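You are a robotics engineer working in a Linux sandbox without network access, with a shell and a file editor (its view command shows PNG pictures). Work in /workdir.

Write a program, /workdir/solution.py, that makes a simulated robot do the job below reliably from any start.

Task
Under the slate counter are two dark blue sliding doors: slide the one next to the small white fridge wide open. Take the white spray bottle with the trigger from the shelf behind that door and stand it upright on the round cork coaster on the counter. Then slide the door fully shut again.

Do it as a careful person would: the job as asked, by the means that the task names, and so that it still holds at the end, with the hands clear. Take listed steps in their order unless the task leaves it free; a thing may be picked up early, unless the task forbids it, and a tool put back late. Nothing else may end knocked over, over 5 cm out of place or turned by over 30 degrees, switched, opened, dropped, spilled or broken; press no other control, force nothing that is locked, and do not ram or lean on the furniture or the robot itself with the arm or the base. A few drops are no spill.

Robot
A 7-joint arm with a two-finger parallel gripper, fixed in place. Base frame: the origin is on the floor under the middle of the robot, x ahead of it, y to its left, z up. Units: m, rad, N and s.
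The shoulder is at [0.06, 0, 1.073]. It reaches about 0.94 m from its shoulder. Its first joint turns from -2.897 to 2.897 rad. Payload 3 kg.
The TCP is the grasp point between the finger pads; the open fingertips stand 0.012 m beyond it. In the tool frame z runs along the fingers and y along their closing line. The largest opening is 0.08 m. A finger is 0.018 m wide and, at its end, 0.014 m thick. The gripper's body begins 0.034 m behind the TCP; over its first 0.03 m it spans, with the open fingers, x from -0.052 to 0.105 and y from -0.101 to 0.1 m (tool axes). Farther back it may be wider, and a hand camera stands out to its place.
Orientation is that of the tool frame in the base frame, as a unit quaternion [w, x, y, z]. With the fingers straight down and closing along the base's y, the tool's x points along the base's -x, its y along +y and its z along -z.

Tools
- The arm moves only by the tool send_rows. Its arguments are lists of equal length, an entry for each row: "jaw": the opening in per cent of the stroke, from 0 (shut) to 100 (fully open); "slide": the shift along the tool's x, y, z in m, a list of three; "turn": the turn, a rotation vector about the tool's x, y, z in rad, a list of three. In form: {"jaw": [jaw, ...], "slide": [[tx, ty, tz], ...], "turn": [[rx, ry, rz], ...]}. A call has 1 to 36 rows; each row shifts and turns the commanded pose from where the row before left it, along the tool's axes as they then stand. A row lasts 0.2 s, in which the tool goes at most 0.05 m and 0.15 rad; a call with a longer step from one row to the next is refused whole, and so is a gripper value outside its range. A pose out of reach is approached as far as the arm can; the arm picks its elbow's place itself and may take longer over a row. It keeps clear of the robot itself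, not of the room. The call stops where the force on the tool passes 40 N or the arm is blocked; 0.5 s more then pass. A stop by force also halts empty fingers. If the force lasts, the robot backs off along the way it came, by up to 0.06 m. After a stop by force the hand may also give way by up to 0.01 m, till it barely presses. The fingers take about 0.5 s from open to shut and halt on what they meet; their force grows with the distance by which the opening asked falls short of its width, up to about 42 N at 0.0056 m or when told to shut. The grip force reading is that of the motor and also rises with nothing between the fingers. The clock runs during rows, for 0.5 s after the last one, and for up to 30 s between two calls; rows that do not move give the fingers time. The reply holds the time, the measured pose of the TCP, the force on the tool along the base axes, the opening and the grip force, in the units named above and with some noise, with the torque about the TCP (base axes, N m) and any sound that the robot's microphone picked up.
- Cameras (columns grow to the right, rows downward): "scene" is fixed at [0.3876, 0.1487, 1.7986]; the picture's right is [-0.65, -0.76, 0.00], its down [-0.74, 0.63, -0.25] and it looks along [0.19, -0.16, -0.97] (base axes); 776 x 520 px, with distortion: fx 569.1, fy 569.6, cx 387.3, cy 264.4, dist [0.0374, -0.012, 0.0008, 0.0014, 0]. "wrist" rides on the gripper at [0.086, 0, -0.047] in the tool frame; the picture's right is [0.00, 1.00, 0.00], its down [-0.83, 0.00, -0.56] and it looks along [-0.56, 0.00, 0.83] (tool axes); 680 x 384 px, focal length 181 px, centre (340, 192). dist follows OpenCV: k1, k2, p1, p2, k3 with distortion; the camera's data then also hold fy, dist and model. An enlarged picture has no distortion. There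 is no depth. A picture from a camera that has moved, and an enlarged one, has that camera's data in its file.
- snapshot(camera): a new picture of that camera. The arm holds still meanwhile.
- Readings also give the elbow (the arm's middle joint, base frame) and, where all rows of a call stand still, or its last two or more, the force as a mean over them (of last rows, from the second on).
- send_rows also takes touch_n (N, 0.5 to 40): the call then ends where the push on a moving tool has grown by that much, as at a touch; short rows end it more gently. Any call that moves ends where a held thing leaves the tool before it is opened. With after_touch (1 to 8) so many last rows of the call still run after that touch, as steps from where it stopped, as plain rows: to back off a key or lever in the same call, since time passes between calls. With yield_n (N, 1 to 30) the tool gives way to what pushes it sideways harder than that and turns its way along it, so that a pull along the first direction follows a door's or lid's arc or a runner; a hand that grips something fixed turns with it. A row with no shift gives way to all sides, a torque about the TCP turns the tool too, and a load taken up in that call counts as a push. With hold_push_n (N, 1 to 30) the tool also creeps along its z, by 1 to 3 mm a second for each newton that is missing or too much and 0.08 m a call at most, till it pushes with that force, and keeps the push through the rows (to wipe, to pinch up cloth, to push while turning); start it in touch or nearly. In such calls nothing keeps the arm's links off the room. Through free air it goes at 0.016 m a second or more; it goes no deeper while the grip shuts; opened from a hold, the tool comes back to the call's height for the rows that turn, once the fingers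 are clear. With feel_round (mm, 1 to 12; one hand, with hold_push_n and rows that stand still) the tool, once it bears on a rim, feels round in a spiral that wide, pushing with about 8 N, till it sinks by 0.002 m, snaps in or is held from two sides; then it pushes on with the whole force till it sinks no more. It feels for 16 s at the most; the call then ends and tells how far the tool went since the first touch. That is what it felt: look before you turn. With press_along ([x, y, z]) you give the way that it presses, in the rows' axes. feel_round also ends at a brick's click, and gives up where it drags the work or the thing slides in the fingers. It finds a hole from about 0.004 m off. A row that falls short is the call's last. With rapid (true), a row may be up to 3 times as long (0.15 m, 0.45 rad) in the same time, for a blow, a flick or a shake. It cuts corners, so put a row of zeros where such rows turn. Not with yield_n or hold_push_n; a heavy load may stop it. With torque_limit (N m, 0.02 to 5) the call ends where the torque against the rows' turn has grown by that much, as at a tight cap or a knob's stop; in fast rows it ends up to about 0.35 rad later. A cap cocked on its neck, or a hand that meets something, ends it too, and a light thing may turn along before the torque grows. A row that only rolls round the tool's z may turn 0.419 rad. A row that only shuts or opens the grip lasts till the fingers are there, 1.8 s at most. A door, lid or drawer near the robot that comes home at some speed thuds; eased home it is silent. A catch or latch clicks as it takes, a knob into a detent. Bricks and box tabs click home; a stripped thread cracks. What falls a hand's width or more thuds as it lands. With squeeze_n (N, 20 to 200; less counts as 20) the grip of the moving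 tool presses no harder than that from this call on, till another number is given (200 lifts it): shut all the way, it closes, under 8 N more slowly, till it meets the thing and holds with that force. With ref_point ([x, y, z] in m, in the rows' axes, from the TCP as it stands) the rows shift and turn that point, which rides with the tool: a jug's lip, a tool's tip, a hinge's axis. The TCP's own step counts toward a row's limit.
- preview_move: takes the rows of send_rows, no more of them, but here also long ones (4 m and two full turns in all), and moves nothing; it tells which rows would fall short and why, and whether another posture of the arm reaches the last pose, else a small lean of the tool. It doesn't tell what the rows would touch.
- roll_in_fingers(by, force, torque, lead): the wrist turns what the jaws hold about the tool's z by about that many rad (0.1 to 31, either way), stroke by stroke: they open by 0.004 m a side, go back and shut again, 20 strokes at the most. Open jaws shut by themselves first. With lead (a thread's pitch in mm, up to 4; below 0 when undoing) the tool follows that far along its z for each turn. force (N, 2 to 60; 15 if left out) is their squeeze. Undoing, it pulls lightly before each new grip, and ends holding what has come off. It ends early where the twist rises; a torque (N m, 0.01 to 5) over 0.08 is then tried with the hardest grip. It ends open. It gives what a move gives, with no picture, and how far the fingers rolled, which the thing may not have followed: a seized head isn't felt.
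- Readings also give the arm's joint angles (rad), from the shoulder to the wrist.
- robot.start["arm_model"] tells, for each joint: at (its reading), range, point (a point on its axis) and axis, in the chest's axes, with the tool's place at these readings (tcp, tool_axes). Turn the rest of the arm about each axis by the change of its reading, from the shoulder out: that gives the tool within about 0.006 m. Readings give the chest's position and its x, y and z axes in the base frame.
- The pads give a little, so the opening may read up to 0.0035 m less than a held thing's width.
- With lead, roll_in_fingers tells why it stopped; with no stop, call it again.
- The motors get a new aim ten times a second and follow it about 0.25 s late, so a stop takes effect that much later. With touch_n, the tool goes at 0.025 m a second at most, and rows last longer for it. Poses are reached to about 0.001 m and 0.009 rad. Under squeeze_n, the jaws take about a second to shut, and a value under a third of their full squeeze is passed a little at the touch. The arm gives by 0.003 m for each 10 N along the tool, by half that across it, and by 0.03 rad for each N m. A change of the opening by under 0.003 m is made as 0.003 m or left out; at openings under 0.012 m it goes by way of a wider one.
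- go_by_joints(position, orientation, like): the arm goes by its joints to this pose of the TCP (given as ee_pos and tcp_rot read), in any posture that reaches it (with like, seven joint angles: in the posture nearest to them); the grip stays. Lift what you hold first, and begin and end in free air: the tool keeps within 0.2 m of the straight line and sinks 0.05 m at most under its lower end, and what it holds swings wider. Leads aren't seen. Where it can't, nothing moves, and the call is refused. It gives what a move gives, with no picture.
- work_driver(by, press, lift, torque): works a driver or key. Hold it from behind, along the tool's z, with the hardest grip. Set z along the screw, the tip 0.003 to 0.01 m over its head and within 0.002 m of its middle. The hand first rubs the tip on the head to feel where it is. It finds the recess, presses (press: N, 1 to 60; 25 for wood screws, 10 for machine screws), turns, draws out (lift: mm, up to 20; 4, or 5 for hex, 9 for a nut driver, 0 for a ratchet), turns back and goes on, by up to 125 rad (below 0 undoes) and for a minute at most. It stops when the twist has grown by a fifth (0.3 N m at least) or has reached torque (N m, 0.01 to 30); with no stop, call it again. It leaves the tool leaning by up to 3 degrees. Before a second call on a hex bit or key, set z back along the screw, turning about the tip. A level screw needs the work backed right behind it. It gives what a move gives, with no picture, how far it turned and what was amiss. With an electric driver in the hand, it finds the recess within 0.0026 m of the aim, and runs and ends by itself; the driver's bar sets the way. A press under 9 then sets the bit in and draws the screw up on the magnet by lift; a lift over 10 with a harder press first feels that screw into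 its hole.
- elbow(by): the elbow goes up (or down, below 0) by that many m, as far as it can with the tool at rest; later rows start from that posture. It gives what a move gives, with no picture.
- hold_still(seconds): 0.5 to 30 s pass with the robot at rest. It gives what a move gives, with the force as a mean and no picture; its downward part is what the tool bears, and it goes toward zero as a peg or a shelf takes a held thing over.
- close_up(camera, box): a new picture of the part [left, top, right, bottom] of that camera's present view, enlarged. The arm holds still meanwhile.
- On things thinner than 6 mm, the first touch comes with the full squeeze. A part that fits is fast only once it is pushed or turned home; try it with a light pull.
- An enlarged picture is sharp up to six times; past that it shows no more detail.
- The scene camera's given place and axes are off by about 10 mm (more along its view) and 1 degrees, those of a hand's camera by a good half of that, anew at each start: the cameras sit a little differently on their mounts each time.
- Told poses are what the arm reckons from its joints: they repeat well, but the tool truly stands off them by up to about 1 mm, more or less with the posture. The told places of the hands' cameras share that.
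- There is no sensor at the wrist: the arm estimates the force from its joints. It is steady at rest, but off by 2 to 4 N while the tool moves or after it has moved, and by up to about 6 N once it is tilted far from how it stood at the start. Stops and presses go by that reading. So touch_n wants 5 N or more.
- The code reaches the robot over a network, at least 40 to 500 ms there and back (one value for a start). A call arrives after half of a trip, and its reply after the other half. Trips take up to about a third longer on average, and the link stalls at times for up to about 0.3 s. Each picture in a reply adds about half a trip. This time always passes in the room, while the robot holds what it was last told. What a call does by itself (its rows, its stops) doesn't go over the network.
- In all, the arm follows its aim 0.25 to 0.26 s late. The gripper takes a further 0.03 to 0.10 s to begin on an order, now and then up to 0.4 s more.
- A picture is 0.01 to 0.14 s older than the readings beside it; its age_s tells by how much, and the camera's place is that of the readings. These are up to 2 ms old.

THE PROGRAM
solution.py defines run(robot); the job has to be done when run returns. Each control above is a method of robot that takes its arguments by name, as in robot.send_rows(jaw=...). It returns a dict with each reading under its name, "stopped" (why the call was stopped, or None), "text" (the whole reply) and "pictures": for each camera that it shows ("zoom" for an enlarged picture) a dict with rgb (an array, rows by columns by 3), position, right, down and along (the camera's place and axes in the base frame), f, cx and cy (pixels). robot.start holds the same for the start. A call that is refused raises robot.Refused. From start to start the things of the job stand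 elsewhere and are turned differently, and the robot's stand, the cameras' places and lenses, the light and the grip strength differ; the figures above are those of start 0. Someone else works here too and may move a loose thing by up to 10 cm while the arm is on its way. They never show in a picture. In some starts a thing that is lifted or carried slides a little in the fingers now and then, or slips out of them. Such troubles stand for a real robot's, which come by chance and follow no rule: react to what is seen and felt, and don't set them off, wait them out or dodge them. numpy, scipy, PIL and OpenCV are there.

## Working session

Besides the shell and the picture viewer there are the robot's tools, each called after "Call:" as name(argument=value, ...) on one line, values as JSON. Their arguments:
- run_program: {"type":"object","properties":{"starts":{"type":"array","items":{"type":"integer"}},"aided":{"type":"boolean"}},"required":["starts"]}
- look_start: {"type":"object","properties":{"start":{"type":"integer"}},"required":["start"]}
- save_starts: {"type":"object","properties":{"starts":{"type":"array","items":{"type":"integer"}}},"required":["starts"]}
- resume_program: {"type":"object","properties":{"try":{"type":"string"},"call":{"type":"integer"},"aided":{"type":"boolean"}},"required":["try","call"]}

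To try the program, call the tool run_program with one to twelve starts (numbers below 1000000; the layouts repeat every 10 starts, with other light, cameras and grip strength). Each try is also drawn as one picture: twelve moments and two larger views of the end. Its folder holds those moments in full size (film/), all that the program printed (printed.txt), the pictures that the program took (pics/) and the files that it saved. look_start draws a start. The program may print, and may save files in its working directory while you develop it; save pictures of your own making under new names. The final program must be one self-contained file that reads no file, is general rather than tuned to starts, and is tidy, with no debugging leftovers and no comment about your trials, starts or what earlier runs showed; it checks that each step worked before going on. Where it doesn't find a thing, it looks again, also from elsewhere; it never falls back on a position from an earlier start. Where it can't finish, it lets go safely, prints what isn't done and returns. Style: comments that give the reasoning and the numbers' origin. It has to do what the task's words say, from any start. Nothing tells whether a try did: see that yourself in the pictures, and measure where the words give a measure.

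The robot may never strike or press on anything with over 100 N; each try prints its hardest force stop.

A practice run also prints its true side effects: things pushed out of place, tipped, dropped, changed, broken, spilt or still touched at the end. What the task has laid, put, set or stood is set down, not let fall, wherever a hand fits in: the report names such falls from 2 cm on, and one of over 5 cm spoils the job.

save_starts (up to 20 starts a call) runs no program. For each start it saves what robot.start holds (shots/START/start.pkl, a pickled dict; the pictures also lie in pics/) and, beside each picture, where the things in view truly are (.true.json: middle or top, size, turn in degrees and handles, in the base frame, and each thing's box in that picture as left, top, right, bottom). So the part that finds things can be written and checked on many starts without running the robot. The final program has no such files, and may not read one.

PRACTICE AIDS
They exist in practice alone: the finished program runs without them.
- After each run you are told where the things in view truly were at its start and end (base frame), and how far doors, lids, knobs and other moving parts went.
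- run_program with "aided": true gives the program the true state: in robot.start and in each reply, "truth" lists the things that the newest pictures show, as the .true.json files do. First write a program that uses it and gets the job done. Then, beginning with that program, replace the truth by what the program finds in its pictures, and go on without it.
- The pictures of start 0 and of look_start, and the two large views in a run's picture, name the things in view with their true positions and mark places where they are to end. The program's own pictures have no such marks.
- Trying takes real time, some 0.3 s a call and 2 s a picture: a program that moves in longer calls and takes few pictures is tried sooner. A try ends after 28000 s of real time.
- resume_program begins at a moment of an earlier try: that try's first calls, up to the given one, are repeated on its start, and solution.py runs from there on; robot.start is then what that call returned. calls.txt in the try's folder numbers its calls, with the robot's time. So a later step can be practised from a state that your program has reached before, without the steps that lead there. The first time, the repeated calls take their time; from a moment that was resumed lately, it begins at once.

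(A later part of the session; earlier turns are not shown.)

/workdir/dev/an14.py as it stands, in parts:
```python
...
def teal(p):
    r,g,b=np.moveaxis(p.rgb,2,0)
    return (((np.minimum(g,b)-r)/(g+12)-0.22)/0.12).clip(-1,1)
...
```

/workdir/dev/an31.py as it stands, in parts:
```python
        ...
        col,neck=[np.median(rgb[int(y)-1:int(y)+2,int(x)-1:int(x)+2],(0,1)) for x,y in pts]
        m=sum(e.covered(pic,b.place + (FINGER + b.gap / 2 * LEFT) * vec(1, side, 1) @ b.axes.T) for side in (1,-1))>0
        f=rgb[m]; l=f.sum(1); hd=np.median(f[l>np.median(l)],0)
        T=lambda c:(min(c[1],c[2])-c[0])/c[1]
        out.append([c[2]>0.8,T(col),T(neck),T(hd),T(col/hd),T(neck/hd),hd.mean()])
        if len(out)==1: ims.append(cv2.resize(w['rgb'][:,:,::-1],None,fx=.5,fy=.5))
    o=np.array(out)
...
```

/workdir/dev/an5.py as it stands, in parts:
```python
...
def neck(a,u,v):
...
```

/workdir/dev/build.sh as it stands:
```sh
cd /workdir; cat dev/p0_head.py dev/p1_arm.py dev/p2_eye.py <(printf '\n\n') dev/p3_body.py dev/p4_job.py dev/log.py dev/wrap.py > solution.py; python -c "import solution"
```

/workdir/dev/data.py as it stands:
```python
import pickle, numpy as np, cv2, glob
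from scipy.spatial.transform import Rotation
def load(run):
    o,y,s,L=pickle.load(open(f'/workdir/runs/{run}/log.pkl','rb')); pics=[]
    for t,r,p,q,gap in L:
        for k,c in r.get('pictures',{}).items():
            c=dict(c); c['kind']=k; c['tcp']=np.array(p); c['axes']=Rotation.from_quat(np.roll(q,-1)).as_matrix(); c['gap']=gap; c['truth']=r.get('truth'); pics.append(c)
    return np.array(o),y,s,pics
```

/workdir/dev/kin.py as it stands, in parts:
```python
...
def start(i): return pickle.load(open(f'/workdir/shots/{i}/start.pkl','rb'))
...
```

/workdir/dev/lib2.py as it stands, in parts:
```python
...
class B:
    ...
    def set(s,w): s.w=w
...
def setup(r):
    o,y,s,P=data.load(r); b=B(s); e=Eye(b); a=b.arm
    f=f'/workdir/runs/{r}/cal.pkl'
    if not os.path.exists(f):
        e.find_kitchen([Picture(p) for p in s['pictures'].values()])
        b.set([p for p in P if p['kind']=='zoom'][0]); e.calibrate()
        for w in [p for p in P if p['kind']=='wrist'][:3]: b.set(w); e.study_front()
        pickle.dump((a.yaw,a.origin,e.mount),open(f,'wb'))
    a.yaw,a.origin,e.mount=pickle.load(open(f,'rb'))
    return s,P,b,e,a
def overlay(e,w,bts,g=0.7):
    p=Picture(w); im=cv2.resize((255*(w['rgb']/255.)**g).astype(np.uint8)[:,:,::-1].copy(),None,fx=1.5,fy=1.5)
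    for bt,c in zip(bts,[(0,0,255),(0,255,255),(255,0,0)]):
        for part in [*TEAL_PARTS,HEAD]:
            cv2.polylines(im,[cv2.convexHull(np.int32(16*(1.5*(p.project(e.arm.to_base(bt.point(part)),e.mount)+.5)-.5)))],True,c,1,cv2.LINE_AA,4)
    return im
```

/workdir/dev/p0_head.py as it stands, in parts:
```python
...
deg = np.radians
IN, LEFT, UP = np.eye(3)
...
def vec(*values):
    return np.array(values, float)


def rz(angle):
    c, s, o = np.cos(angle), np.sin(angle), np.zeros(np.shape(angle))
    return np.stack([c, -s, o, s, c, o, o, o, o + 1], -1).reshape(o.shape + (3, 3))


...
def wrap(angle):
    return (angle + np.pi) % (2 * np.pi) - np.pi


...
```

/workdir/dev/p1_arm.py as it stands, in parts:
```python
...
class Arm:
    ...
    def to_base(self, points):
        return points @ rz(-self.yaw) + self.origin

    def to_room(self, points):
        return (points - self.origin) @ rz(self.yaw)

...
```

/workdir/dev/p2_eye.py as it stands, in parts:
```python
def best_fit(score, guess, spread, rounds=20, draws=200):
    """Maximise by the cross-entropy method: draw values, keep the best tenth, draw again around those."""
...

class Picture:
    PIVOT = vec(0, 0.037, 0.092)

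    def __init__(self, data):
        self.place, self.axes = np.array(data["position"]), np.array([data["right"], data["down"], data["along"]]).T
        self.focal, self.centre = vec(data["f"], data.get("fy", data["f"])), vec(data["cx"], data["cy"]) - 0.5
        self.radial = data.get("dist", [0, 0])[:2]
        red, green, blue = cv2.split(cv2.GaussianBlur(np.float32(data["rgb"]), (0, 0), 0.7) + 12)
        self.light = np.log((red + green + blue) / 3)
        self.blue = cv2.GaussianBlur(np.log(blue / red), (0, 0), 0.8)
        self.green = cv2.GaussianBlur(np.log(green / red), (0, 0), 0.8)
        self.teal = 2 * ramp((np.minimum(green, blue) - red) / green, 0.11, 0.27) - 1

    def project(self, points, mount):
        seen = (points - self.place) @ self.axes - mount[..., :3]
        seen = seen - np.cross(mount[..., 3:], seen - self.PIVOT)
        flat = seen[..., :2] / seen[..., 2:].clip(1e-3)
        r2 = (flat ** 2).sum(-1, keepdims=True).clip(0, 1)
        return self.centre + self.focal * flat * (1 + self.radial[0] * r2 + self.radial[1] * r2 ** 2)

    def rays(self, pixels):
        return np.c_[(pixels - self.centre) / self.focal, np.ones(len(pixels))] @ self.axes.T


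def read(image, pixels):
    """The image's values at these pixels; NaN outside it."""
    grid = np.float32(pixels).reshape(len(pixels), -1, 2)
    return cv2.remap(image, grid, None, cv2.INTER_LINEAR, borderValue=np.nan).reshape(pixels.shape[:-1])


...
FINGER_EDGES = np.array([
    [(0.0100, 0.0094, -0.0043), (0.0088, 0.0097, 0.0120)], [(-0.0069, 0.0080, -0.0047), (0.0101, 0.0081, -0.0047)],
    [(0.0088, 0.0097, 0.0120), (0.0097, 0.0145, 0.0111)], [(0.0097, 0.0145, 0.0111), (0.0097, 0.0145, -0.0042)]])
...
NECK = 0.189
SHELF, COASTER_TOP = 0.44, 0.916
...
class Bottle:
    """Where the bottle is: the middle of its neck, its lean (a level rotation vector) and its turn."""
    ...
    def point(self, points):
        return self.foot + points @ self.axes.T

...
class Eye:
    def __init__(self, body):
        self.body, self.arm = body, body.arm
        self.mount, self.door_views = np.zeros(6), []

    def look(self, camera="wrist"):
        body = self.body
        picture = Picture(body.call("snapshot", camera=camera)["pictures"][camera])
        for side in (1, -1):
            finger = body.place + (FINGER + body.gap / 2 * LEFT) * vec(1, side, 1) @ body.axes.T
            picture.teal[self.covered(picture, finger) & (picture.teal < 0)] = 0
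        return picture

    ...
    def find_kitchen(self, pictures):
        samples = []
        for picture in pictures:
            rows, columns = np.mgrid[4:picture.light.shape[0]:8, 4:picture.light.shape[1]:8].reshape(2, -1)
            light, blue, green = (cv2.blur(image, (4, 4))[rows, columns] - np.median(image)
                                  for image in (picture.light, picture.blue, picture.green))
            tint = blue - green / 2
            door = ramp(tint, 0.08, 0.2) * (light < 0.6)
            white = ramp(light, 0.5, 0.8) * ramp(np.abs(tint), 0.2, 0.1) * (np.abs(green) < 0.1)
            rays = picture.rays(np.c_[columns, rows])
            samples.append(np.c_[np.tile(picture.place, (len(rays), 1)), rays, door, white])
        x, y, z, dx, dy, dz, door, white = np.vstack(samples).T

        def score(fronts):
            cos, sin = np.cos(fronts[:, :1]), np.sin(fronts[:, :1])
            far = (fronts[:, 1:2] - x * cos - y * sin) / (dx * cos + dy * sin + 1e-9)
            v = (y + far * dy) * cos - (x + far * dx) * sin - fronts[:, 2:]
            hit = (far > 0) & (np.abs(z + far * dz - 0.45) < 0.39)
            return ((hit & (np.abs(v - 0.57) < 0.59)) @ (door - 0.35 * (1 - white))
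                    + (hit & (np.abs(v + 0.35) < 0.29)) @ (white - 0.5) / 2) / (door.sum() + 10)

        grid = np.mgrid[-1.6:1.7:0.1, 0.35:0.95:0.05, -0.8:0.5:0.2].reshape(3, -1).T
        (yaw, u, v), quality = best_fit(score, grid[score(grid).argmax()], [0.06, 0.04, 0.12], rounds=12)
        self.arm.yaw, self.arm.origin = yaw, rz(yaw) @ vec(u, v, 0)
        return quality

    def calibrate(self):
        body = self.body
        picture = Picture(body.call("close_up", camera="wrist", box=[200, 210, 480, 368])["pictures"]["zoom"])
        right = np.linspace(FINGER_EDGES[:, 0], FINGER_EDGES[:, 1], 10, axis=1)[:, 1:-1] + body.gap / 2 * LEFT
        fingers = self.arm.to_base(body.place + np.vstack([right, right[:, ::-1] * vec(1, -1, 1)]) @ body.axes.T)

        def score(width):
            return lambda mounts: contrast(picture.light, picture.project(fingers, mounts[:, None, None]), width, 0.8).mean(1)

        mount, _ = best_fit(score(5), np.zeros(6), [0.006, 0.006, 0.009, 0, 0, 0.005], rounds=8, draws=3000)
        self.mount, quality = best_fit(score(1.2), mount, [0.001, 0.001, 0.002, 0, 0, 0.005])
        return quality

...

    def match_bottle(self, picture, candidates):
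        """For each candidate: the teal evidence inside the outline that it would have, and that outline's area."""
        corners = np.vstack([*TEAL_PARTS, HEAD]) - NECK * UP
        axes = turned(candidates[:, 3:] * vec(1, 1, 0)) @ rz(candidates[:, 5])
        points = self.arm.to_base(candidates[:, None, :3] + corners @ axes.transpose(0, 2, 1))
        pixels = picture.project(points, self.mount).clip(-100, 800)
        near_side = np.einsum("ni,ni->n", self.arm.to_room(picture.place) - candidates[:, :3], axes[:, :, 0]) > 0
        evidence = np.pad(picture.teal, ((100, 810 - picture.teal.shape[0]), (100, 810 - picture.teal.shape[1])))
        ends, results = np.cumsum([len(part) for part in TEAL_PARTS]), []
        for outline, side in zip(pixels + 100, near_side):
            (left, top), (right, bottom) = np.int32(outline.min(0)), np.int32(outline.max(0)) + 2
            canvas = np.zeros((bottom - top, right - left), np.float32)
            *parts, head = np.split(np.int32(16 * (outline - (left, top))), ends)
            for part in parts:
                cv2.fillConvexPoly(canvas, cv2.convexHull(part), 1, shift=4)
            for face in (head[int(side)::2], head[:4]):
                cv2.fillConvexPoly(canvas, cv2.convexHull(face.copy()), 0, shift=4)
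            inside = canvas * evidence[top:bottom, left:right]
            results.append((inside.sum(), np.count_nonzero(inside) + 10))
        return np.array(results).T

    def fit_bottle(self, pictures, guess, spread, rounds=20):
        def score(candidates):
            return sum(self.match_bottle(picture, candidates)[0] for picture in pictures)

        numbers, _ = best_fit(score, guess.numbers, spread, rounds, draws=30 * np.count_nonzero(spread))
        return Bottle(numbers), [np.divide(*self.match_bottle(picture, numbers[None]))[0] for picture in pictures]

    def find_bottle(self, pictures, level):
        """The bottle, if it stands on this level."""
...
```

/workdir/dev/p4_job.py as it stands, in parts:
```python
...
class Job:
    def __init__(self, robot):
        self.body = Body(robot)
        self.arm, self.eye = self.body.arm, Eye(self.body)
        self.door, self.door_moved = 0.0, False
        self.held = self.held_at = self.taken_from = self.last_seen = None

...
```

```bash
cd /workdir; python - <<'E'
s=open('dev/an31.py').read()
i=s.index("m=sum(e.cov"); j=s.index("T=lambda")
s=s[:i]+"""z=cv2.GaussianBlur(np.float32([p for p in P if p['kind']=='zoom'][0]['rgb']),(0,0),0.7)+12; l=z.mean(2); hd=np.median(z[l>np.percentile(l,90)],0)
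        """+s[j:]
s=s.replace("ims.append(cv2.resize(w['rgb'][:,:,::-1],None,fx=.5,fy=.5))","ims.append(cv2.resize([p for p in P if p['kind']=='zoom'][0]['rgb'][:,:,::-1],(280,158)))")
open('dev/an31.py','w').write(s)
E
python dev/an31.py | sed -e 's/col [0-9.-]*\.\.[0-9.-]* //g'
```

```text
013_start0 | S neck -0.06..-0.03 hand 0.02..0.02 (166) => col 0.44 neck -0.08..-0.05 | C neck -0.05..-0.04 hand 0.02..0.02 (166) => col 0.48 neck -0.07..-0.06
013_start13 | S neck -0.08..-0.04 hand -0.00..-0.00 (172) => col 0.35 neck -0.08..-0.04 | C neck -0.06..-0.05 hand -0.00..-0.00 (172) => col 0.46 neck -0.06..-0.05
013_start22 | S neck -0.11..-0.08 hand -0.03..-0.03 (134) => col 0.33 neck -0.08..-0.06 | C neck -0.07..-0.06 hand -0.03..-0.03 (134) => col 0.41 neck -0.04..-0.03
013_start5 | S neck -0.05..-0.02 hand 0.00..0.00 (230) => col -0.01 neck -0.05..-0.02 | C neck -0.04..-0.03 hand 0.00..0.00 (230) => col 0.44 neck -0.04..-0.04
014_start41 | S neck 0.02..0.03 hand 0.02..0.02 (263) => col 0.30 neck -0.00..0.01 | C neck 0.02..0.02 hand 0.02..0.02 (263) => col 0.45 neck 0.00..0.01
014_start43 | S neck 0.00..0.02 hand 0.01..0.01 (209) => col 0.38 neck -0.02..0.01 | C neck 0.01..0.02 hand 0.01..0.01 (209) => col 0.47 neck -0.01..-0.00
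014_start44 | S neck 0.07..0.09 hand 0.09..0.09 (173) => col 0.55 neck -0.05..-0.04 | C neck 0.06..0.06 hand 0.09..0.09 (173) => col 0.50 neck -0.07..-0.06
014_start45 | S neck 0.01..0.03 hand 0.04..0.04 (179) => col 0.33 neck -0.07..-0.04 | C neck 0.01..0.02 hand 0.04..0.04 (179) => col 0.44 neck -0.06..-0.05
014_start46 | S neck -0.05..-0.02 hand -0.02..-0.02 (190) => col 0.41 neck -0.03..-0.00 | C neck -0.03..-0.02 hand -0.02..-0.02 (190) => col 0.51 neck -0.00..-0.00
014_start47 | S neck -0.05..-0.03 hand 0.01..0.01 (155) => col 0.33 neck -0.08..-0.06 | C neck -0.04..-0.04 hand 0.01..0.01 (155) => col 0.34 neck -0.08..-0.07
014_start48 | S neck -0.14..-0.12 hand -0.11..-0.11 (212) => col 0.36 neck -0.03..-0.01 | C neck -0.13..-0.12 hand -0.11..-0.11 (212) => col 0.44 neck -0.02..-0.01
014_start49 | S neck -0.18..-0.14 hand -0.11..-0.11 (228) => col 0.34 neck -0.07..-0.03 | C neck -0.15..-0.15 hand -0.11..-0.11 (228) => col 0.41 neck -0.04..-0.04
014_start52 | S neck -0.02..0.03 hand 0.01..0.01 (212) => col 0.29 neck -0.07..-0.01 | C neck 0.01..0.01 hand 0.01..0.01 (212) => col 0.47 neck -0.02..-0.02
014_start53 | S neck -0.15..-0.09 hand -0.07..-0.07 (256) => col 0.33 neck -0.09..-0.02 | C neck -0.12..-0.12 hand -0.07..-0.07 (256) => col 0.39 neck -0.06..-0.05
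015_start60 | S neck -0.12..-0.08 hand -0.04..-0.04 (174) => col 0.36 neck -0.08..-0.04 | C neck -0.10..-0.09 hand -0.04..-0.04 (174) => col 0.46 neck -0.06..-0.05
015_start61 | S neck -0.13..-0.09 hand -0.06..-0.06 (204) => col 0.30 neck -0.07..-0.02 | C neck -0.11..-0.11 hand -0.06..-0.06 (204) => col 0.50 neck -0.05..-0.05
015_start62 | S neck -0.09..-0.09 hand -0.06..-0.06 (166) => col 0.34 neck -0.04..-0.03
015_start63 | S neck -0.06..-0.03 hand 0.00..0.00 (258) => col 0.38 neck -0.07..-0.03 | C neck -0.04..-0.03 hand 0.00..0.00 (258) => col 0.41 neck -0.04..-0.04
015_start64 | S neck 0.04..0.06 hand 0.08..0.08 (162) => col 0.47 neck -0.10..-0.07
015_start66 | S neck -0.06..-0.03 hand -0.03..-0.03 (195) => col 0.43 neck -0.02..0.00
015_start69 | S neck -0.11..-0.06 hand -0.04..-0.04 (169) => col 0.34 neck -0.07..-0.03 | C neck -0.10..-0.08 hand -0.04..-0.04 (169) => col 0.36 neck -0.06..-0.04
```

View /workdir/dev/m.png

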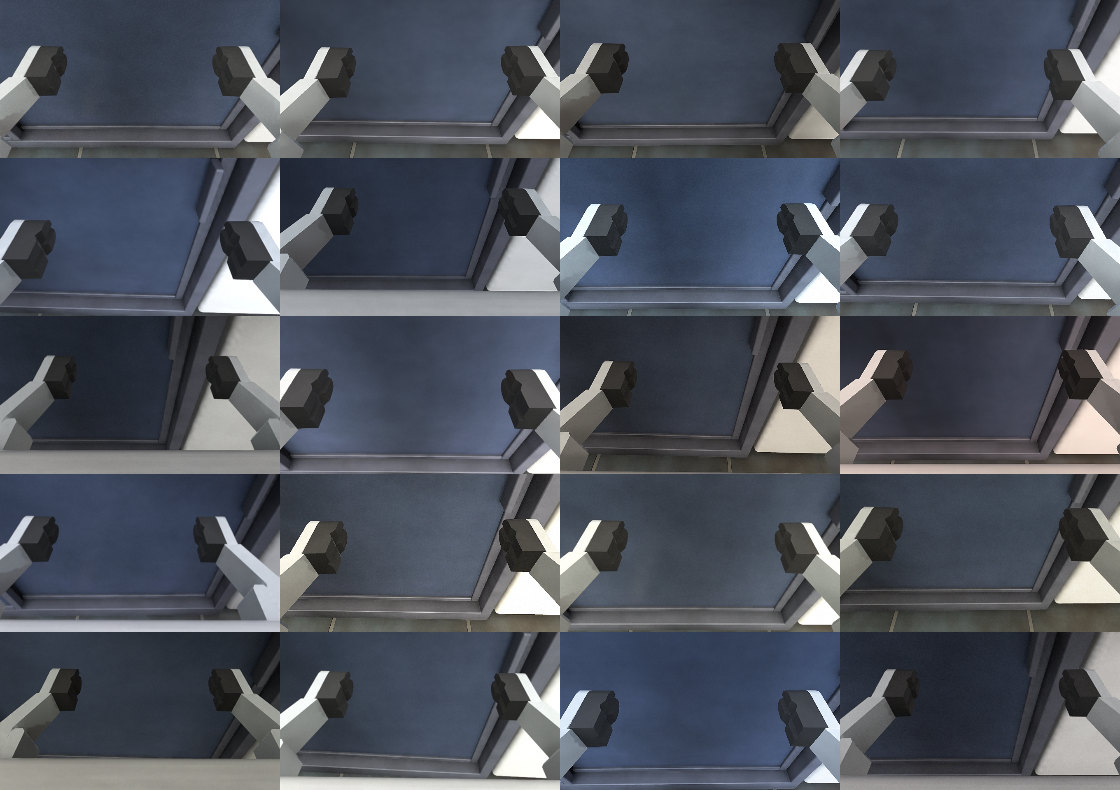

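```bash
cd /workdir; grep -n "" runs/015_start69/trace.txt | sed -n '44,104p' | grep -v COASTER | cut -c1-170; cat dev/an28.py
```

```text
44:37 go_by_j 65.0 [0.0201 0.265  0.6283] F [-2.5 -0.9  1.6] gap 0.05 q [ 0.57  1.27 -0.29  1.77 -1.94  1.19 -0.01] cl 0.086 sl 0.46 off 0.01  
45:38 snapshot
46:   approach [0.79 0.14 0.86] [ 0.2185  0.0939  0.6282 -0.      0.     -1.1944]
47:39 go_by_j 67.2 [0.0404 0.2474 0.6284] F [-3.1  0.2  1.6] gap 0.05 q [ 0.44  1.26 -0.22  1.72 -2.04  1.22 -0.05] cl 0.072 sl 0.46 off 0.00  
48:40 go_by_j 68.4 [0.0613 0.2296 0.6283] F [-2.7 -1.4  3.2] gap 0.05 q [ 0.36  1.28 -0.19  1.66 -2.1   1.22 -0.08] cl 0.060 sl 0.45 off 0.02  
49:41 snapshot
50:   approach [0.81 0.16 0.83] [ 0.2188  0.0946  0.628  -0.      0.     -1.2033]
51:42 go_by_j 70.8 [0.1026 0.1949 0.6286] F [-1.5  0.3  0.8] gap 0.05 q [ 0.17  1.32 -0.1   1.52 -2.24  1.22 -0.17] cl 0.042 sl 0.41 off 0.03  
52:43 snapshot
53:   approach [0.83 0.02 0.79] [ 0.2127  0.0985  0.6286  0.      0.     -1.112 ]
54:44 go_by_j 73.0 [0.1236 0.1776 0.6288] F [-2.3  1.5  0.8] gap 0.05 q [ 0.03  1.34  0.01  1.45 -2.36  1.24 -0.25] cl 0.037 sl 0.38 off 0.01  
55:45 go_by_j 74.2 [0.1437 0.1606 0.629 ] F [-3.2  0.7  2.2] gap 0.05 q [ 0.01  1.38 -0.    1.35 -2.37  1.18 -0.28] cl 0.029 sl 0.34 off 0.06  
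56:46 snapshot
57:   approach [ 0.65 -0.    0.74] [ 0.2069  0.0984  0.6282  0.      0.     -0.2075]
58:47 send_ro 76.8 [0.1436 0.1605 0.629 ] F [-3.4  0.7  1.9] gap 0.05 q [ 0.01  1.38 -0.    1.35 -2.37  1.18 -0.28] cl 0.029 sl 0.35 {}  
59:48 go_by_j 78.2 [0.1234 0.1777 0.6288] F [-1.4 -0.5  1.5] gap 0.05 q [ 0.04  1.34  0.    1.45 -2.35  1.23 -0.24] cl 0.037 sl 0.39 off 0.00  
60:49 go_by_j 79.5 [0.082  0.2124 0.6286] F [-2.6 -0.9  1.9] gap 0.05 q [ 0.23  1.29 -0.12  1.6  -2.2   1.24 -0.13] cl 0.050 sl 0.44 off 0.02  
61:50 go_by_j 81.6 [0.0404 0.2459 0.6287] F [-2.4  0.3  0.2] gap 0.05 q [ 0.44  1.26 -0.22  1.72 -2.05  1.22 -0.04] cl 0.072 sl 0.46 off 0.00  
62:51 go_by_j 83.1 [0.0204 0.2635 0.6287] F [-2.4  0.4  0.7] gap 0.05 q [ 0.57  1.27 -0.29  1.77 -1.95  1.18 -0.  ] cl 0.085 sl 0.46 off 0.01  
63:52 go_by_j 84.9 [-0.0298  0.2994  0.6297] F [-2.5 -1.1  1.7] gap 0.05 q [ 0.76  1.29 -0.34  1.98 -2.18  1.36  0.28] cl 0.132 sl 0.43 off 0.01  
64:53 snapshot
65:54 go_by_j 87.7 [-0.0299  0.1399  0.6302] F [-2.8 -0.4  2.1] gap 0.05 q [ 0.65  1.48 -0.56  2.02 -2.5   1.47  0.64] cl 0.138 sl 0.25 off 0.01  
66:55 snapshot
67:   survey [0.8  0.28] [ 0.2238  0.0938  0.6281  0.      0.     -1.2716]
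68:56 send_ro 91.9 [-0.0298  0.1399  0.6302] F [-3.1 -0.6  2.3] gap 0.03 q [ 0.65  1.48 -0.56  2.02 -2.5   1.47  0.64] cl 0.138 sl 0.25 {}  
69:57 go_by_j 94.1 [-0.0298  0.2987  0.6306] F [-3.6 -0.5  1.4] gap 0.03 q [ 0.79  1.33 -0.39  2.03 -2.34  1.42  0.4 ] cl 0.138 sl 0.40 off 0.01  
70:58 snapshot
71:59 go_by_j 96.8 [-0.0295  0.1403  0.6299] F [-3.6 -1.5  1.1] gap 0.03 q [ 0.64  1.48 -0.55  2.02 -2.51  1.48  0.63] cl 0.138 sl 0.25 off 0.00  
72:60 snapshot
73:   survey [0.81 0.13] [ 0.2134  0.1004  0.6302  0.      0.     -1.1823]
74:61 go_by_j 99.8 [-0.0296  0.2609  0.63  ] F [-3.1 -1.4  2.2] gap 0.03 q [ 0.8   1.42 -0.49  2.06 -2.52  1.52  0.57] cl 0.133 sl 0.31 off 0.00  
75:62 snapshot
76:   survey [0.19 0.63] [ 0.2128  0.1006  0.6298  0.      0.     -0.022 ]
77:63 go_by_j 102.6 [-0.0297  0.3607  0.6301] F [-4.7 -1.4  2.6] gap 0.03 q [ 0.88  1.33 -0.4   2.02 -2.42  1.45  0.42] cl 0.134 sl 0.39 off 0.01  
78:64 snapshot
79:   survey [0.63 0.74] [ 0.2141  0.0983  0.6296  0.      0.     -0.0362]
80:65 send_ro 107.5 [-0.0297  0.3606  0.6301] F [-4.7 -1.7  2.3] gap 0.05 q [ 0.88  1.33 -0.4   2.02 -2.42  1.45  0.42] cl 0.134 sl 0.39 {}  
81:66 go_by_j 109.7 [0.0196 0.1702 0.6301] F [-3.  -1.1  1.3] gap 0.05 q [ 0.61  1.46 -0.5   1.84 -2.31  1.36  0.42] cl 0.112 sl 0.27 off 0.01  
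82:67 snapshot
83:   approach [0.64 0.74 0.36] [ 0.2127  0.0993  0.6298  0.      0.     -0.0642]
84:68 go_by_j 112.1 [0.0692 0.1522 0.6294] F [-3.3 -0.7  1.2] gap 0.05 q [ 0.47  1.46 -0.48  1.67 -2.4   1.31  0.34] cl 0.080 sl 0.26 off 0.02  
85:69 snapshot
86:   approach [0.62 0.73 0.47] [ 0.2117  0.1007  0.6297  0.      0.     -0.0271]
87:70 go_by_j 115.1 [0.0942 0.1424 0.6295] F [-3.  -0.9  2.1] gap 0.05 q [ 0.4   1.48 -0.48  1.58 -2.44  1.28  0.3 ] cl 0.066 sl 0.25 off 0.02  
88:71 go_by_j 116.4 [0.119  0.1327 0.6293] F [-4.3 -0.8  2.5] gap 0.05 q [ 0.34  1.5  -0.47  1.47 -2.48  1.24  0.26] cl 0.054 sl 0.22 off 0.02  
89:72 snapshot
90:   approach [0.62 0.73 0.64] [ 0.211   0.1013  0.6299 -0.      0.     -0.0244]
91:73 go_by_j 118.7 [0.1442 0.1243 0.6296] F [-3.   0.2  4.2] gap 0.05 q [ 0.25  1.52 -0.43  1.36 -2.53  1.2   0.2 ] cl 0.042 sl 0.21 off 0.03  
92:74 go_by_j 120.1 [0.1687 0.1152 0.6297] F [-3.8 -0.7  3.3] gap 0.05 q [ 0.17  1.55 -0.39  1.22 -2.58  1.15  0.14] cl 0.033 sl 0.17 off 0.03  
93:75 snapshot
94:   approach [0.62 0.72 0.75] [ 0.2114  0.1011  0.6298 -0.      0.     -0.0257]
95:76 send_ro 122.5 [0.1756 0.1135 0.6294] F [-4.3 -0.1  2. ] gap 0.05 q [ 0.16  1.57 -0.4   1.18 -2.59  1.13  0.14] cl 0.031 sl 0.16 {'touch_n': 8}  
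96:77 send_ro 124.7 [0.2087 0.1024 0.6298] F [-3.5 -1.3  1.6] gap 0.05 q [ 0.07  1.68 -0.4   0.91 -2.59  1.    0.07] cl 0.025 sl 0.05 {'touch_n': 8}  
97:        BOTTLE [0.212  0.1044 0.575 ] yaw -1.0 tilt 0 [0.44 0.71] rel [ 0.0033  0.002  -0.0548]
98:78 send_ro 126.6 [0.209  0.1033 0.6305] F [-3.1  0.2  1.2] gap 0.03 q [ 0.08  1.68 -0.4   0.91 -2.59  1.    0.07] cl 0.024 sl 0.05 {}  
99:79 send_ro 128.0 [0.2088 0.1026 0.6425] F [-2.9 -0.2 -5.8] gap 0.03 q [ 0.1   1.62 -0.41  0.99 -2.59  1.01  0.1 ] cl 0.017 sl 0.10 {}  
100:        BOTTLE [0.212  0.1044 0.587 ] yaw -1.0 tilt 1 [0.45 0.72] rel [ 0.0032  0.0018 -0.0555]
101:80 snapshot
102:        BOTTLE [0.212  0.1044 0.586 ] yaw -1.0 tilt 0 [0.45 0.72] rel [ 0.0032  0.0018 -0.0565]
103:   held 0.43 [ 0.2126  0.101   0.6406  0.0057 -0.0212 -0.0277] [ 0.0038 -0.0016 -0.0019]
104:   held 0.43 [ 0.2126  0.101   0.6406  0.0054 -0.0212 -0.028 ] [ 0.0038 -0.0016 -0.0019]
exec(open('/workdir/dev/an25.py').read().split("if __name__")[0])
C=[c for c in cases() if c[0]>'013' or c[0] in ('011_start0','012_start2','012_start6','012_start9','012_start10')]
def model(cr=0.0158,nx=0.0077,ny=0.0579,tx=0.0048,hx=0.0106,z0=0.2086):
    global TEAL_PARTS,HEAD
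    TEAL_PARTS=[tube(cr,z0,0.2247),tube(0.0102,0.2247,0.245),slab(tx,(0.0315,0.252),(0.0395,0.252),(0.0395,0.222),(0.0468,0.222)),slab(tx,(0.0395,0.2015),(0.0445,0.2015),(0.0395,0.222),(0.0468,0.222)),slab(nx,(0.0445,0.2523),(0.0445,0.2673),(ny,0.2523),(ny,0.2673))]
    HEAD=slab(hx,(-0.03,0.269),(0.0444,0.269),(0.0444,0.2494),(0.0147,0.2386),(-0.035,0.2386))
for k in eval(sys.argv[1]):
    model(**k); E=[];Q=[]
    for r,e,pic,tb,R,pl,tilt,w in C:
        bt,q=e.fit_bottle([pic],tb,[.002,.002,.002,.04,.04,.04],rounds=14); Q+=q
        E.append(np.r_[(bt.neck-tb.neck)@R*1e3,((bt.foot-tb.foot)@R*1e3)[:2]])
    print(k,len(E),'q %.3f'%np.mean(Q),np.median(E,0),np.std(E,0),flush=True)
```

```bash
cd /workdir; cat > dev/an29.py <<'E'
exec(open('/workdir/dev/lib2.py').read())
s,P,b,e,a=setup('015_start69')
W=[p for p in P if p['kind']=='wrist' and abs(a.to_room(p['tcp'])[2]-0.63)<0.005 and a.to_room(p['tcp'])[0]>-0.035]
bt=Bottle([0.2114,0.1011,0.6298,0,0,-0.02])
rows=[]
for w in [W[0],W[1],W[2],W[5]]:
    b.set(w); pic=e.look()
    im=overlay(e,w,[bt],1.0)
    t=cv2.resize(np.uint8(127*(pic.teal+1)),None,fx=1.5,fy=1.5)
    raw=cv2.resize(w['rgb'][:,:,::-1].copy(),None,fx=1.5,fy=1.5)
    x,y=np.int32(1.5*pic.project(a.to_base(bt.point(vec(0,0,0.23))),e.mount))
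    sl=np.s_[max(y-80,0):max(y-80,0)+160,x-130:x+100]
    rgb=cv2.GaussianBlur(np.float32(w['rgb']),(0,0),0.7)+12
    T=(np.minimum(rgb[...,1],rgb[...,2])-rgb[...,0])/rgb[...,1]
    T=cv2.resize(np.uint8(np.clip((T+.15)*500,0,255)),None,fx=1.5,fy=1.5)
    rows.append(np.hstack([raw[sl],im[sl],cv2.cvtColor(t,cv2.COLOR_GRAY2BGR)[sl],cv2.cvtColor(T,cv2.COLOR_GRAY2BGR)[sl]]))
cv2.imwrite('/workdir/dev/m.png',cv2.resize(np.vstack(rows),None,fx=1.4,fy=1.4))
E
python dev/an29.py
```

```text
(no output)
```

View /workdir/dev/m.png

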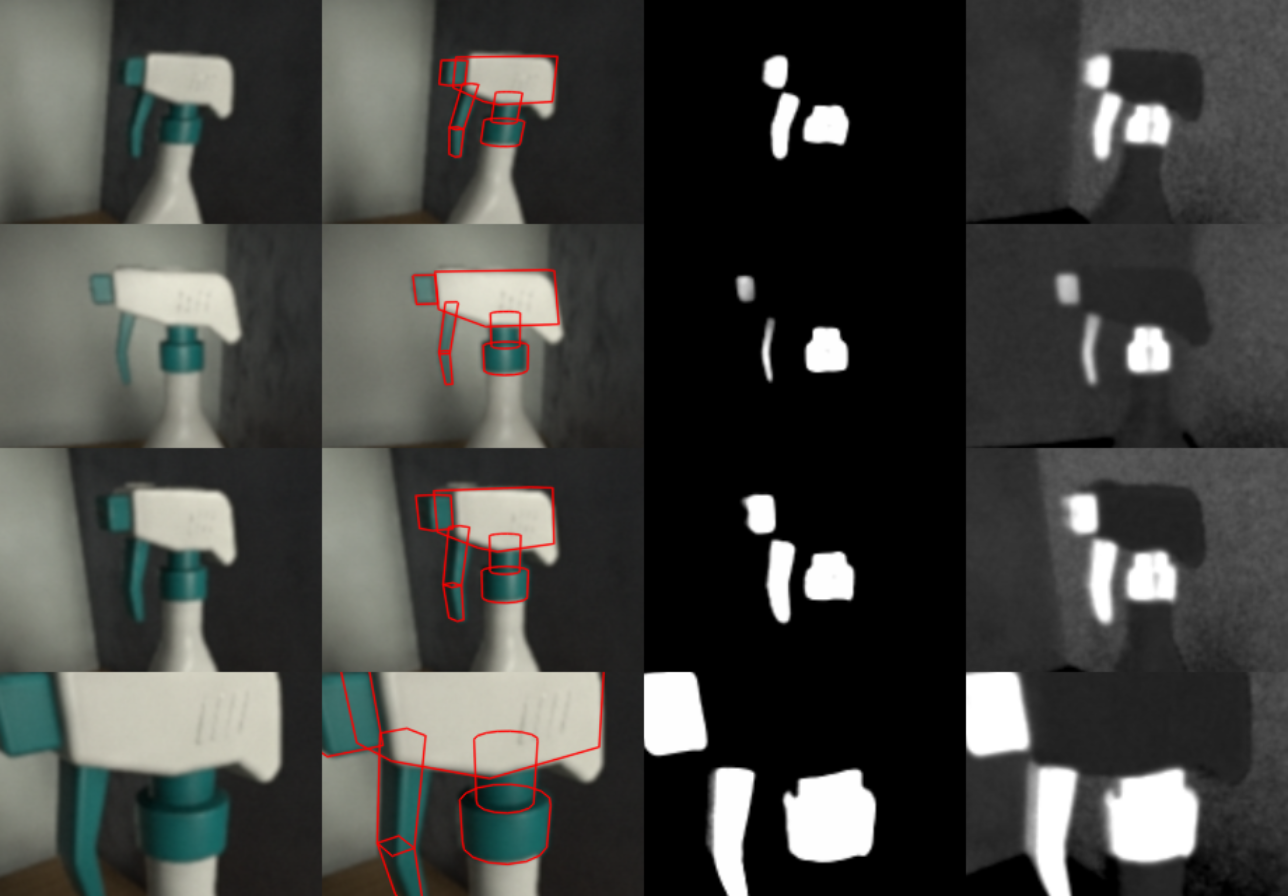

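```bash
cd /workdir; cp dev/p2_eye.py dev/old_p2.py; cp dev/p4_job.py dev/old2_p4.py; python - <<'E'
s=open('dev/p2_eye.py').read()
s=s.replace("def __init__(self, data):\n","def __init__(self, data, white=1):\n")
s=s.replace("""        red, green, blue = cv2.split(cv2.GaussianBlur(np.float32(data["rgb"]), (0, 0), 0.7) + 12)
""","""        self.colours = cv2.GaussianBlur(np.float32(data["rgb"]), (0, 0), 0.7) + 12
        red, green, blue = cv2.split(self.colours / white)
""")
s=s.replace("/ green, 0.11, 0.27) - 1","/ green, *TEAL) - 1")
s=s.replace("class Picture:","TEAL = (0.11, 0.27)\n\n\nclass Picture:")
s=s.replace("self.mount, self.door_views = np.zeros(6), []","self.mount, self.white, self.door_views = np.zeros(6), 1, []")
s=s.replace("""camera=camera)["pictures"][camera])""","""camera=camera)["pictures"][camera], self.white if camera == "wrist" else 1)""")
s=s.replace("""        right = np.linspace(FINGER_EDGES""","""        unclipped = picture.colours[picture.colours.max(2) < 260]
        white = np.median(unclipped[np.argsort(-unclipped.sum(1))[:len(unclipped) // 12]], 0)
        self.white = white / white.mean()
        right = np.linspace(FINGER_EDGES""")
s=s.replace("def match_bottle(self, picture, candidates):","def match_bottle(self, picture, candidates, lenient=False):")
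s=s.replace("""        evidence = np.pad(picture.teal, ((100, 810 - picture.teal.shape[0]), (100, 810 - picture.teal.shape[1])))
""","""        teal = cv2.dilate(picture.teal, None) if lenient else picture.teal
        evidence = np.pad(teal, ((100, 810 - teal.shape[0]), (100, 810 - teal.shape[1])))
""")
s=s.replace("self.match_bottle(picture, numbers[None]))[0]","self.match_bottle(picture, numbers[None], True))[0]")
s=s.replace("""        grid = np.mgrid[-1.6:1.7:0.1, 0.35:0.95:0.05, -0.8:0.5:0.2].reshape(3, -1).T
        (yaw, u, v), quality = best_fit(score, grid[score(grid).argmax()],""","""        grid = np.mgrid[-1.6:1.7:0.1, 0.35:0.95:0.05, -0.8:0.5:0.2].reshape(3, -1).T
        scores = np.concatenate([score(batch) for batch in np.array_split(grid, 60)])
        (yaw, u, v), quality = best_fit(score, grid[scores.argmax()],""")
open('dev/p2_eye.py','w').write(s)
s=open('dev/lib2.py').read()
s=s.replace("cal.pkl","cal2.pkl").replace("e.mount),open","e.mount,e.white),open").replace("a.yaw,a.origin,e.mount=pickle","a.yaw,a.origin,e.mount,e.white=pickle")
open('dev/lib2.py','w').write(s)
E
cat > dev/an32.py <<'E'
exec(open('/workdir/dev/lib2.py').read())
np.set_printoptions(precision=2)
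def truth(w,a):
    t=[t for t in w['truth'] or [] if t['name']=='desengordurante bottle']
    if not t or t[0]['tilt']>1: return None
    t=t[0]; c=a.to_room(np.array(t['centre'])); yaw=deg(t['yaw']+90)-a.yaw
    return Bottle([*(c-0.0025*rz(yaw)@LEFT+ (NECK-0.135)*UP),0,0,yaw])
def pairs(pat='01[345]_*'):
    for d in sorted(glob.glob('/workdir/runs/'+pat)):
        r=d.split('/')[-1]
        if not os.path.exists(d+'/log.pkl'): continue
        s,P,b,e,a=setup(r)
        W=[w for w in P if w['kind']=='wrist']; n=0
        for w0,w1 in zip(W,W[1:]):
            u0,u1=[a.to_room(w['tcp']) for w in (w0,w1)]
            g0,g1=truth(w0,a),truth(w1,a)
            if g0 is None or g1 is None or np.linalg.norm(g0.neck-g1.neck)>0.003: continue
            if np.linalg.norm(u0-u1)<0.05: continue
            shelf=g1.neck[2]<0.8
            if shelf and not(-0.035<u0[0]<-0.025 and -0.035<u1[0]<-0.025 and u0[1]<0.4): continue
            if not shelf and not(0.15<np.linalg.norm(u0-g1.neck)<0.22 and 0.15<np.linalg.norm(u1-g1.neck)<0.22 and w0['gap']>0.04): continue
            n+=1
            if n<=4: yield r,b,e,a,(w0,w1),g1,shelf
if __name__=='__main__':
  blur=float(sys.argv[1])
  C=list(pairs())
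  for TEAL in eval(sys.argv[2]):
    E=[]
    for r,b,e,a,ws,g,shelf in C:
        pics=[]
        for w in ws:
            w=dict(w)
            if blur: w['rgb']=cv2.GaussianBlur(w['rgb'],(0,0),blur)
            b.set(w); pics.append(e.look())
        f,q=e.find_bottle(pics,SHELF if shelf else COASTER_TOP)
        if f is None: print(r,'none'); continue
        er=np.r_[(f.neck-g.neck)*1e3,np.degrees(wrap(f.turn-g.turn)),min(q)]
        E.append(er)
        if abs(er[3])>12 or np.abs(er[:3]).max()>8 or er[4]<0.5: print('  ',r,shelf,er)
    E=np.array(E); print(blur,TEAL,len(E),'median',np.median(E,0),'sd',E.std(0),'minq',E[:,4].min(),flush=True)
E
python - <<'E'
exec(open('/workdir/dev/an32.py').read().split("if __name__")[0])
print(len(list(pairs())))
E
export OMP_NUM_THREADS=1 OPENBLAS_NUM_THREADS=1; (timeout 520 python dev/an32.py 0 "[(0.10,0.24),(0.07,0.21),(0.05,0.17)]" > /tmp/a.txt &  timeout 520 python dev/an32.py 1.0 "[(0.10,0.24),(0.07,0.21),(0.05,0.17)]" > /tmp/b.txt; wait); cat /tmp/a.txt /tmp/b.txt
```

```text
40
0.0 (0.1, 0.24) 40 median [-0.4  -0.71  0.91  0.91  0.95] sd [1.53 1.   0.97 1.8  0.06] minq 0.7443486412415228
0.0 (0.07, 0.21) 40 median [-0.36 -0.58  0.89  1.11  0.96] sd [1.45 0.93 0.91 2.03 0.04] minq 0.8639505203818482
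0.0 (0.05, 0.17) 40 median [-0.39 -0.51  0.91  1.04  0.97] sd [1.33 0.97 0.92 2.13 0.03] minq 0.8839542367364054
1.0 (0.1, 0.24) 40 median [-0.4  -0.64  0.77  0.98  0.92] sd [1.77 0.98 0.98 1.85 0.08] minq 0.670005966223831
1.0 (0.07, 0.21) 40 median [-0.62 -0.56  0.78  1.1   0.95] sd [1.7  0.97 1.   2.15 0.05] minq 0.820014811802974
1.0 (0.05, 0.17) 40 median [-0.45 -0.44  0.97  0.91  0.97] sd [1.55 0.96 0.92 2.37 0.03] minq 0.868276541080766
```

```bash
cd /workdir; export OMP_NUM_THREADS=1 OPENBLAS_NUM_THREADS=1; cat > dev/an33.py <<'E'
exec(open('/workdir/dev/an32.py').read().split("if __name__")[0])
# held views: error against truth for upright cases, and quality
C=[]
for d in sorted(glob.glob('/workdir/runs/01[345]_*')):
    r=d.split('/')[-1]
    if not os.path.exists(d+'/log.pkl'): continue
    s,P,b,e,a=setup(r)
    W=[w for w in P if w['kind']=='wrist' and 0.026<w['gap']<0.0315 and truth(w,a)]
    C+=[(r,b,e,a,w) for w in W[::2]]
for TEAL in [(0.11,0.27),(0.07,0.21),(0.05,0.17),(0.03,0.13)]:
    E=[]
    for r,b,e,a,w in C:
        g=truth(w,a); b.set(w); pic=e.look()
        f,(q,)=e.fit_bottle([pic],g,[0.002,0.002,0.004,0.06,0.06,0.06])
        R=rz(g.turn)
        E.append(np.r_[(f.neck-g.neck)@R*1e3,((f.foot-g.foot)@R*1e3)[:2],q])
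    E=np.array(E); print(TEAL,len(E),np.median(E,0),E.std(0),E[:,-1].min(),flush=True)
E
(timeout 560 python dev/an32.py 0.5 "[(0.03,0.13),(0.0,0.1)]" > /tmp/a.txt &  timeout 560 python dev/an33.py > /tmp/b.txt; wait); cat /tmp/a.txt /tmp/b.txt
```

```text
0.5 (0.03, 0.13) 40 median [ 0.01 -0.42  0.94  1.68  0.98] sd [1.29 0.97 0.87 2.53 0.02] minq 0.8974513674078187
0.5 (0.0, 0.1) 40 median [ 0.15 -0.38  0.82  1.72  0.98] sd [1.5  1.02 0.85 3.04 0.02] minq 0.9129149161729236
(0.11, 0.27) 42 [ 0.44  0.5  -0.03  0.12  1.35  0.91] [1.62 1.55 0.77 5.01 5.18 0.09] 0.5472269131406544
(0.07, 0.21) 42 [-0.    0.45  0.08 -0.73  1.23  0.92] [1.39 1.38 0.74 4.27 4.06 0.08] 0.6252382502040165
(0.05, 0.17) 42 [-0.22  0.36  0.08 -1.25  1.19  0.93] [1.33 1.28 0.71 3.97 3.59 0.07] 0.6777893354449884
(0.03, 0.13) 42 [-0.34  0.29  0.15 -2.27  1.02  0.94] [1.23 1.18 0.7  3.39 2.9  0.06] 0.7284596721567866
```

```bash
cd /workdir; export OMP_NUM_THREADS=1 OPENBLAS_NUM_THREADS=1; sed -i 's/^TEAL = (0.11, 0.27)/TEAL = (0.05, 0.17)/' dev/p2_eye.py; (python dev/an30.py | cut -d'|' -f1,2 > /tmp/a.txt &) ; cat > dev/an34.py <<'E'
exec(open('/workdir/dev/lib2.py').read())
from PIL import Image
np.set_printoptions(precision=3)
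s=pickle.load(open('/workdir/shots/8/start.pkl','rb'))
b=B(s); e=Eye(b); pics=[]
for f in sorted(glob.glob('/workdir/runs/015_start68/pics/*.png')):
    d=json.load(open(f[:-4]+'.json')); d['rgb']=np.array(Image.open(f).convert('RGB'))
    if not pics: print(d.keys())
    pics.append(Picture(d))
for n in (2,4,6,8):
    t=time.time(); q=e.find_kitchen(pics[:n]); print(n,q,e.arm.yaw,e.arm.origin,time.time()-t)
E
python dev/an34.py; sleep 45; cat /tmp/a.txt
```

```text
dict_keys(['position', 'right', 'down', 'along', 'f', 'cx', 'cy', 'fy', 'dist', 'model', 'age_s', 'rgb'])
2 0.27246672013405066 0.7849102933830704 [0.564 0.241 0.   ] 1.0723152160644531
4 0.34527535394271297 0.7867889938019165 [0.574 0.231 0.   ] 2.0261688232421875
6 0.28102692499534376 0.7849015079714484 [0.565 0.238 0.   ] 3.3604519367218018
8 0.2817719860699679 0.7845139399806249 [0.564 0.24  0.   ] 5.078867673873901
013_start0 shelf 4 q 0.99 dil 0.99 | side10 -0.05 deep20 0.79 flip 0.21 
013_start0 count 2 q 0.95 dil 0.95 | side10 -0.03 deep20 0.78 flip 0.05 
013_start13 shelf 9 q 0.92 dil 0.92 | side10 0.45 deep20 0.78 flip 0.87 
013_start13 count 2 q 0.96 dil 0.96 | side10 -0.02 deep20 0.68 flip 0.10 
013_start22 shelf 4 q 0.97 dil 0.97 | side10 0.00 deep20 0.94 flip 0.17 
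013_start22 count 2 q 0.96 dil 0.96 | side10 -0.05 deep20 0.63 flip 0.13 
013_start5 shelf 8 q 0.93 dil 0.93 | side10 0.25 deep20 0.54 flip 0.52 
013_start5 count 2 q 0.96 dil 0.96 | side10 0.25 deep20 0.76 flip -0.12 
014_start41 shelf 4 q 0.94 dil 0.94 | side10 -0.08 deep20 0.86 flip 0.15 
014_start41 count 2 q 0.97 dil 0.97 | side10 -0.08 deep20 0.62 flip 0.10 
014_start43 shelf 9 q 0.92 dil 0.92 | side10 0.39 deep20 0.83 flip 0.84 
014_start43 count 2 q 0.99 dil 0.99 | side10 -0.01 deep20 0.75 flip 0.11 
014_start44 shelf 4 q 0.99 dil 0.99 | side10 0.04 deep20 0.64 flip 0.24 
014_start44 count 2 q 0.98 dil 0.98 | side10 -0.09 deep20 0.77 flip 0.12 
014_start45 shelf 8 q 0.93 dil 0.93 | side10 0.45 deep20 0.65 flip 0.68 
014_start45 count 2 q 0.97 dil 0.97 | side10 0.22 deep20 0.79 flip -0.12 
014_start46 shelf 4 q 0.99 dil 0.99 | side10 -0.00 deep20 0.89 flip 0.17 
014_start46 count 2 q 0.97 dil 0.97 | side10 0.02 deep20 0.73 flip 0.11 
014_start47 shelf 4 q 0.93 dil 0.93 | side10 -0.12 deep20 0.88 flip 0.15 
014_start47 count 2 q 0.91 dil 0.91 | side10 -0.12 deep20 0.76 flip 0.04 
014_start48 shelf 4 q 0.97 dil 0.97 | side10 0.01 deep20 0.85 flip 0.16 
014_start48 count 2 q 0.98 dil 0.98 | side10 -0.03 deep20 0.78 flip 0.10 
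014_start49 shelf 4 q 0.97 dil 0.97 | side10 -0.02 deep20 0.93 flip 0.17 
014_start49 count 2 q 0.95 dil 0.95 | side10 -0.04 deep20 0.78 flip 0.10 
014_start52 shelf 4 q 0.93 dil 0.93 | side10 -0.03 deep20 0.89 flip 0.16 
014_start52 count 2 q 0.92 dil 0.92 | side10 -0.02 deep20 0.52 flip 0.11 
014_start53 shelf 9 q 0.90 dil 0.90 | side10 0.35 deep20 0.74 flip 0.67 
014_start53 count 2 q 0.96 dil 0.96 | side10 0.04 deep20 0.71 flip 0.08 
015_start60 shelf 4 q 0.99 dil 0.99 | side10 -0.03 deep20 0.81 flip 0.22 
015_start60 count 7 q 0.94 dil 0.94 | side10 0.02 deep20 0.77 flip 0.14 
015_start61 shelf 7 q 0.96 dil 0.96 | side10 0.32 deep20 0.95 flip 0.14 
015_start61 count 2 q 0.95 dil 0.95 | side10 -0.02 deep20 0.32 flip 0.10 
015_start62 shelf 4 q 0.98 dil 0.98 | side10 -0.02 deep20 0.87 flip 0.16 
015_start63 shelf 12 q 0.90 dil 0.90 | side10 0.48 deep20 0.94 flip 0.74 
015_start63 count 2 q 0.97 dil 0.97 | side10 0.24 deep20 0.32 flip 0.40 
015_start64 shelf 4 q 0.99 dil 0.99 | side10 0.05 deep20 0.72 flip 0.26 
015_start66 shelf 4 q 0.99 dil 0.99 | side10 0.02 deep20 0.92 flip 0.16 
015_start69 shelf 14 q 0.92 dil 0.92 | side10 0.47 deep20 0.83 flip 0.28 
015_start69 count 17 q 0.87 dil 0.87 | side10 0.03 deep20 0.66 flip 0.13 
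```

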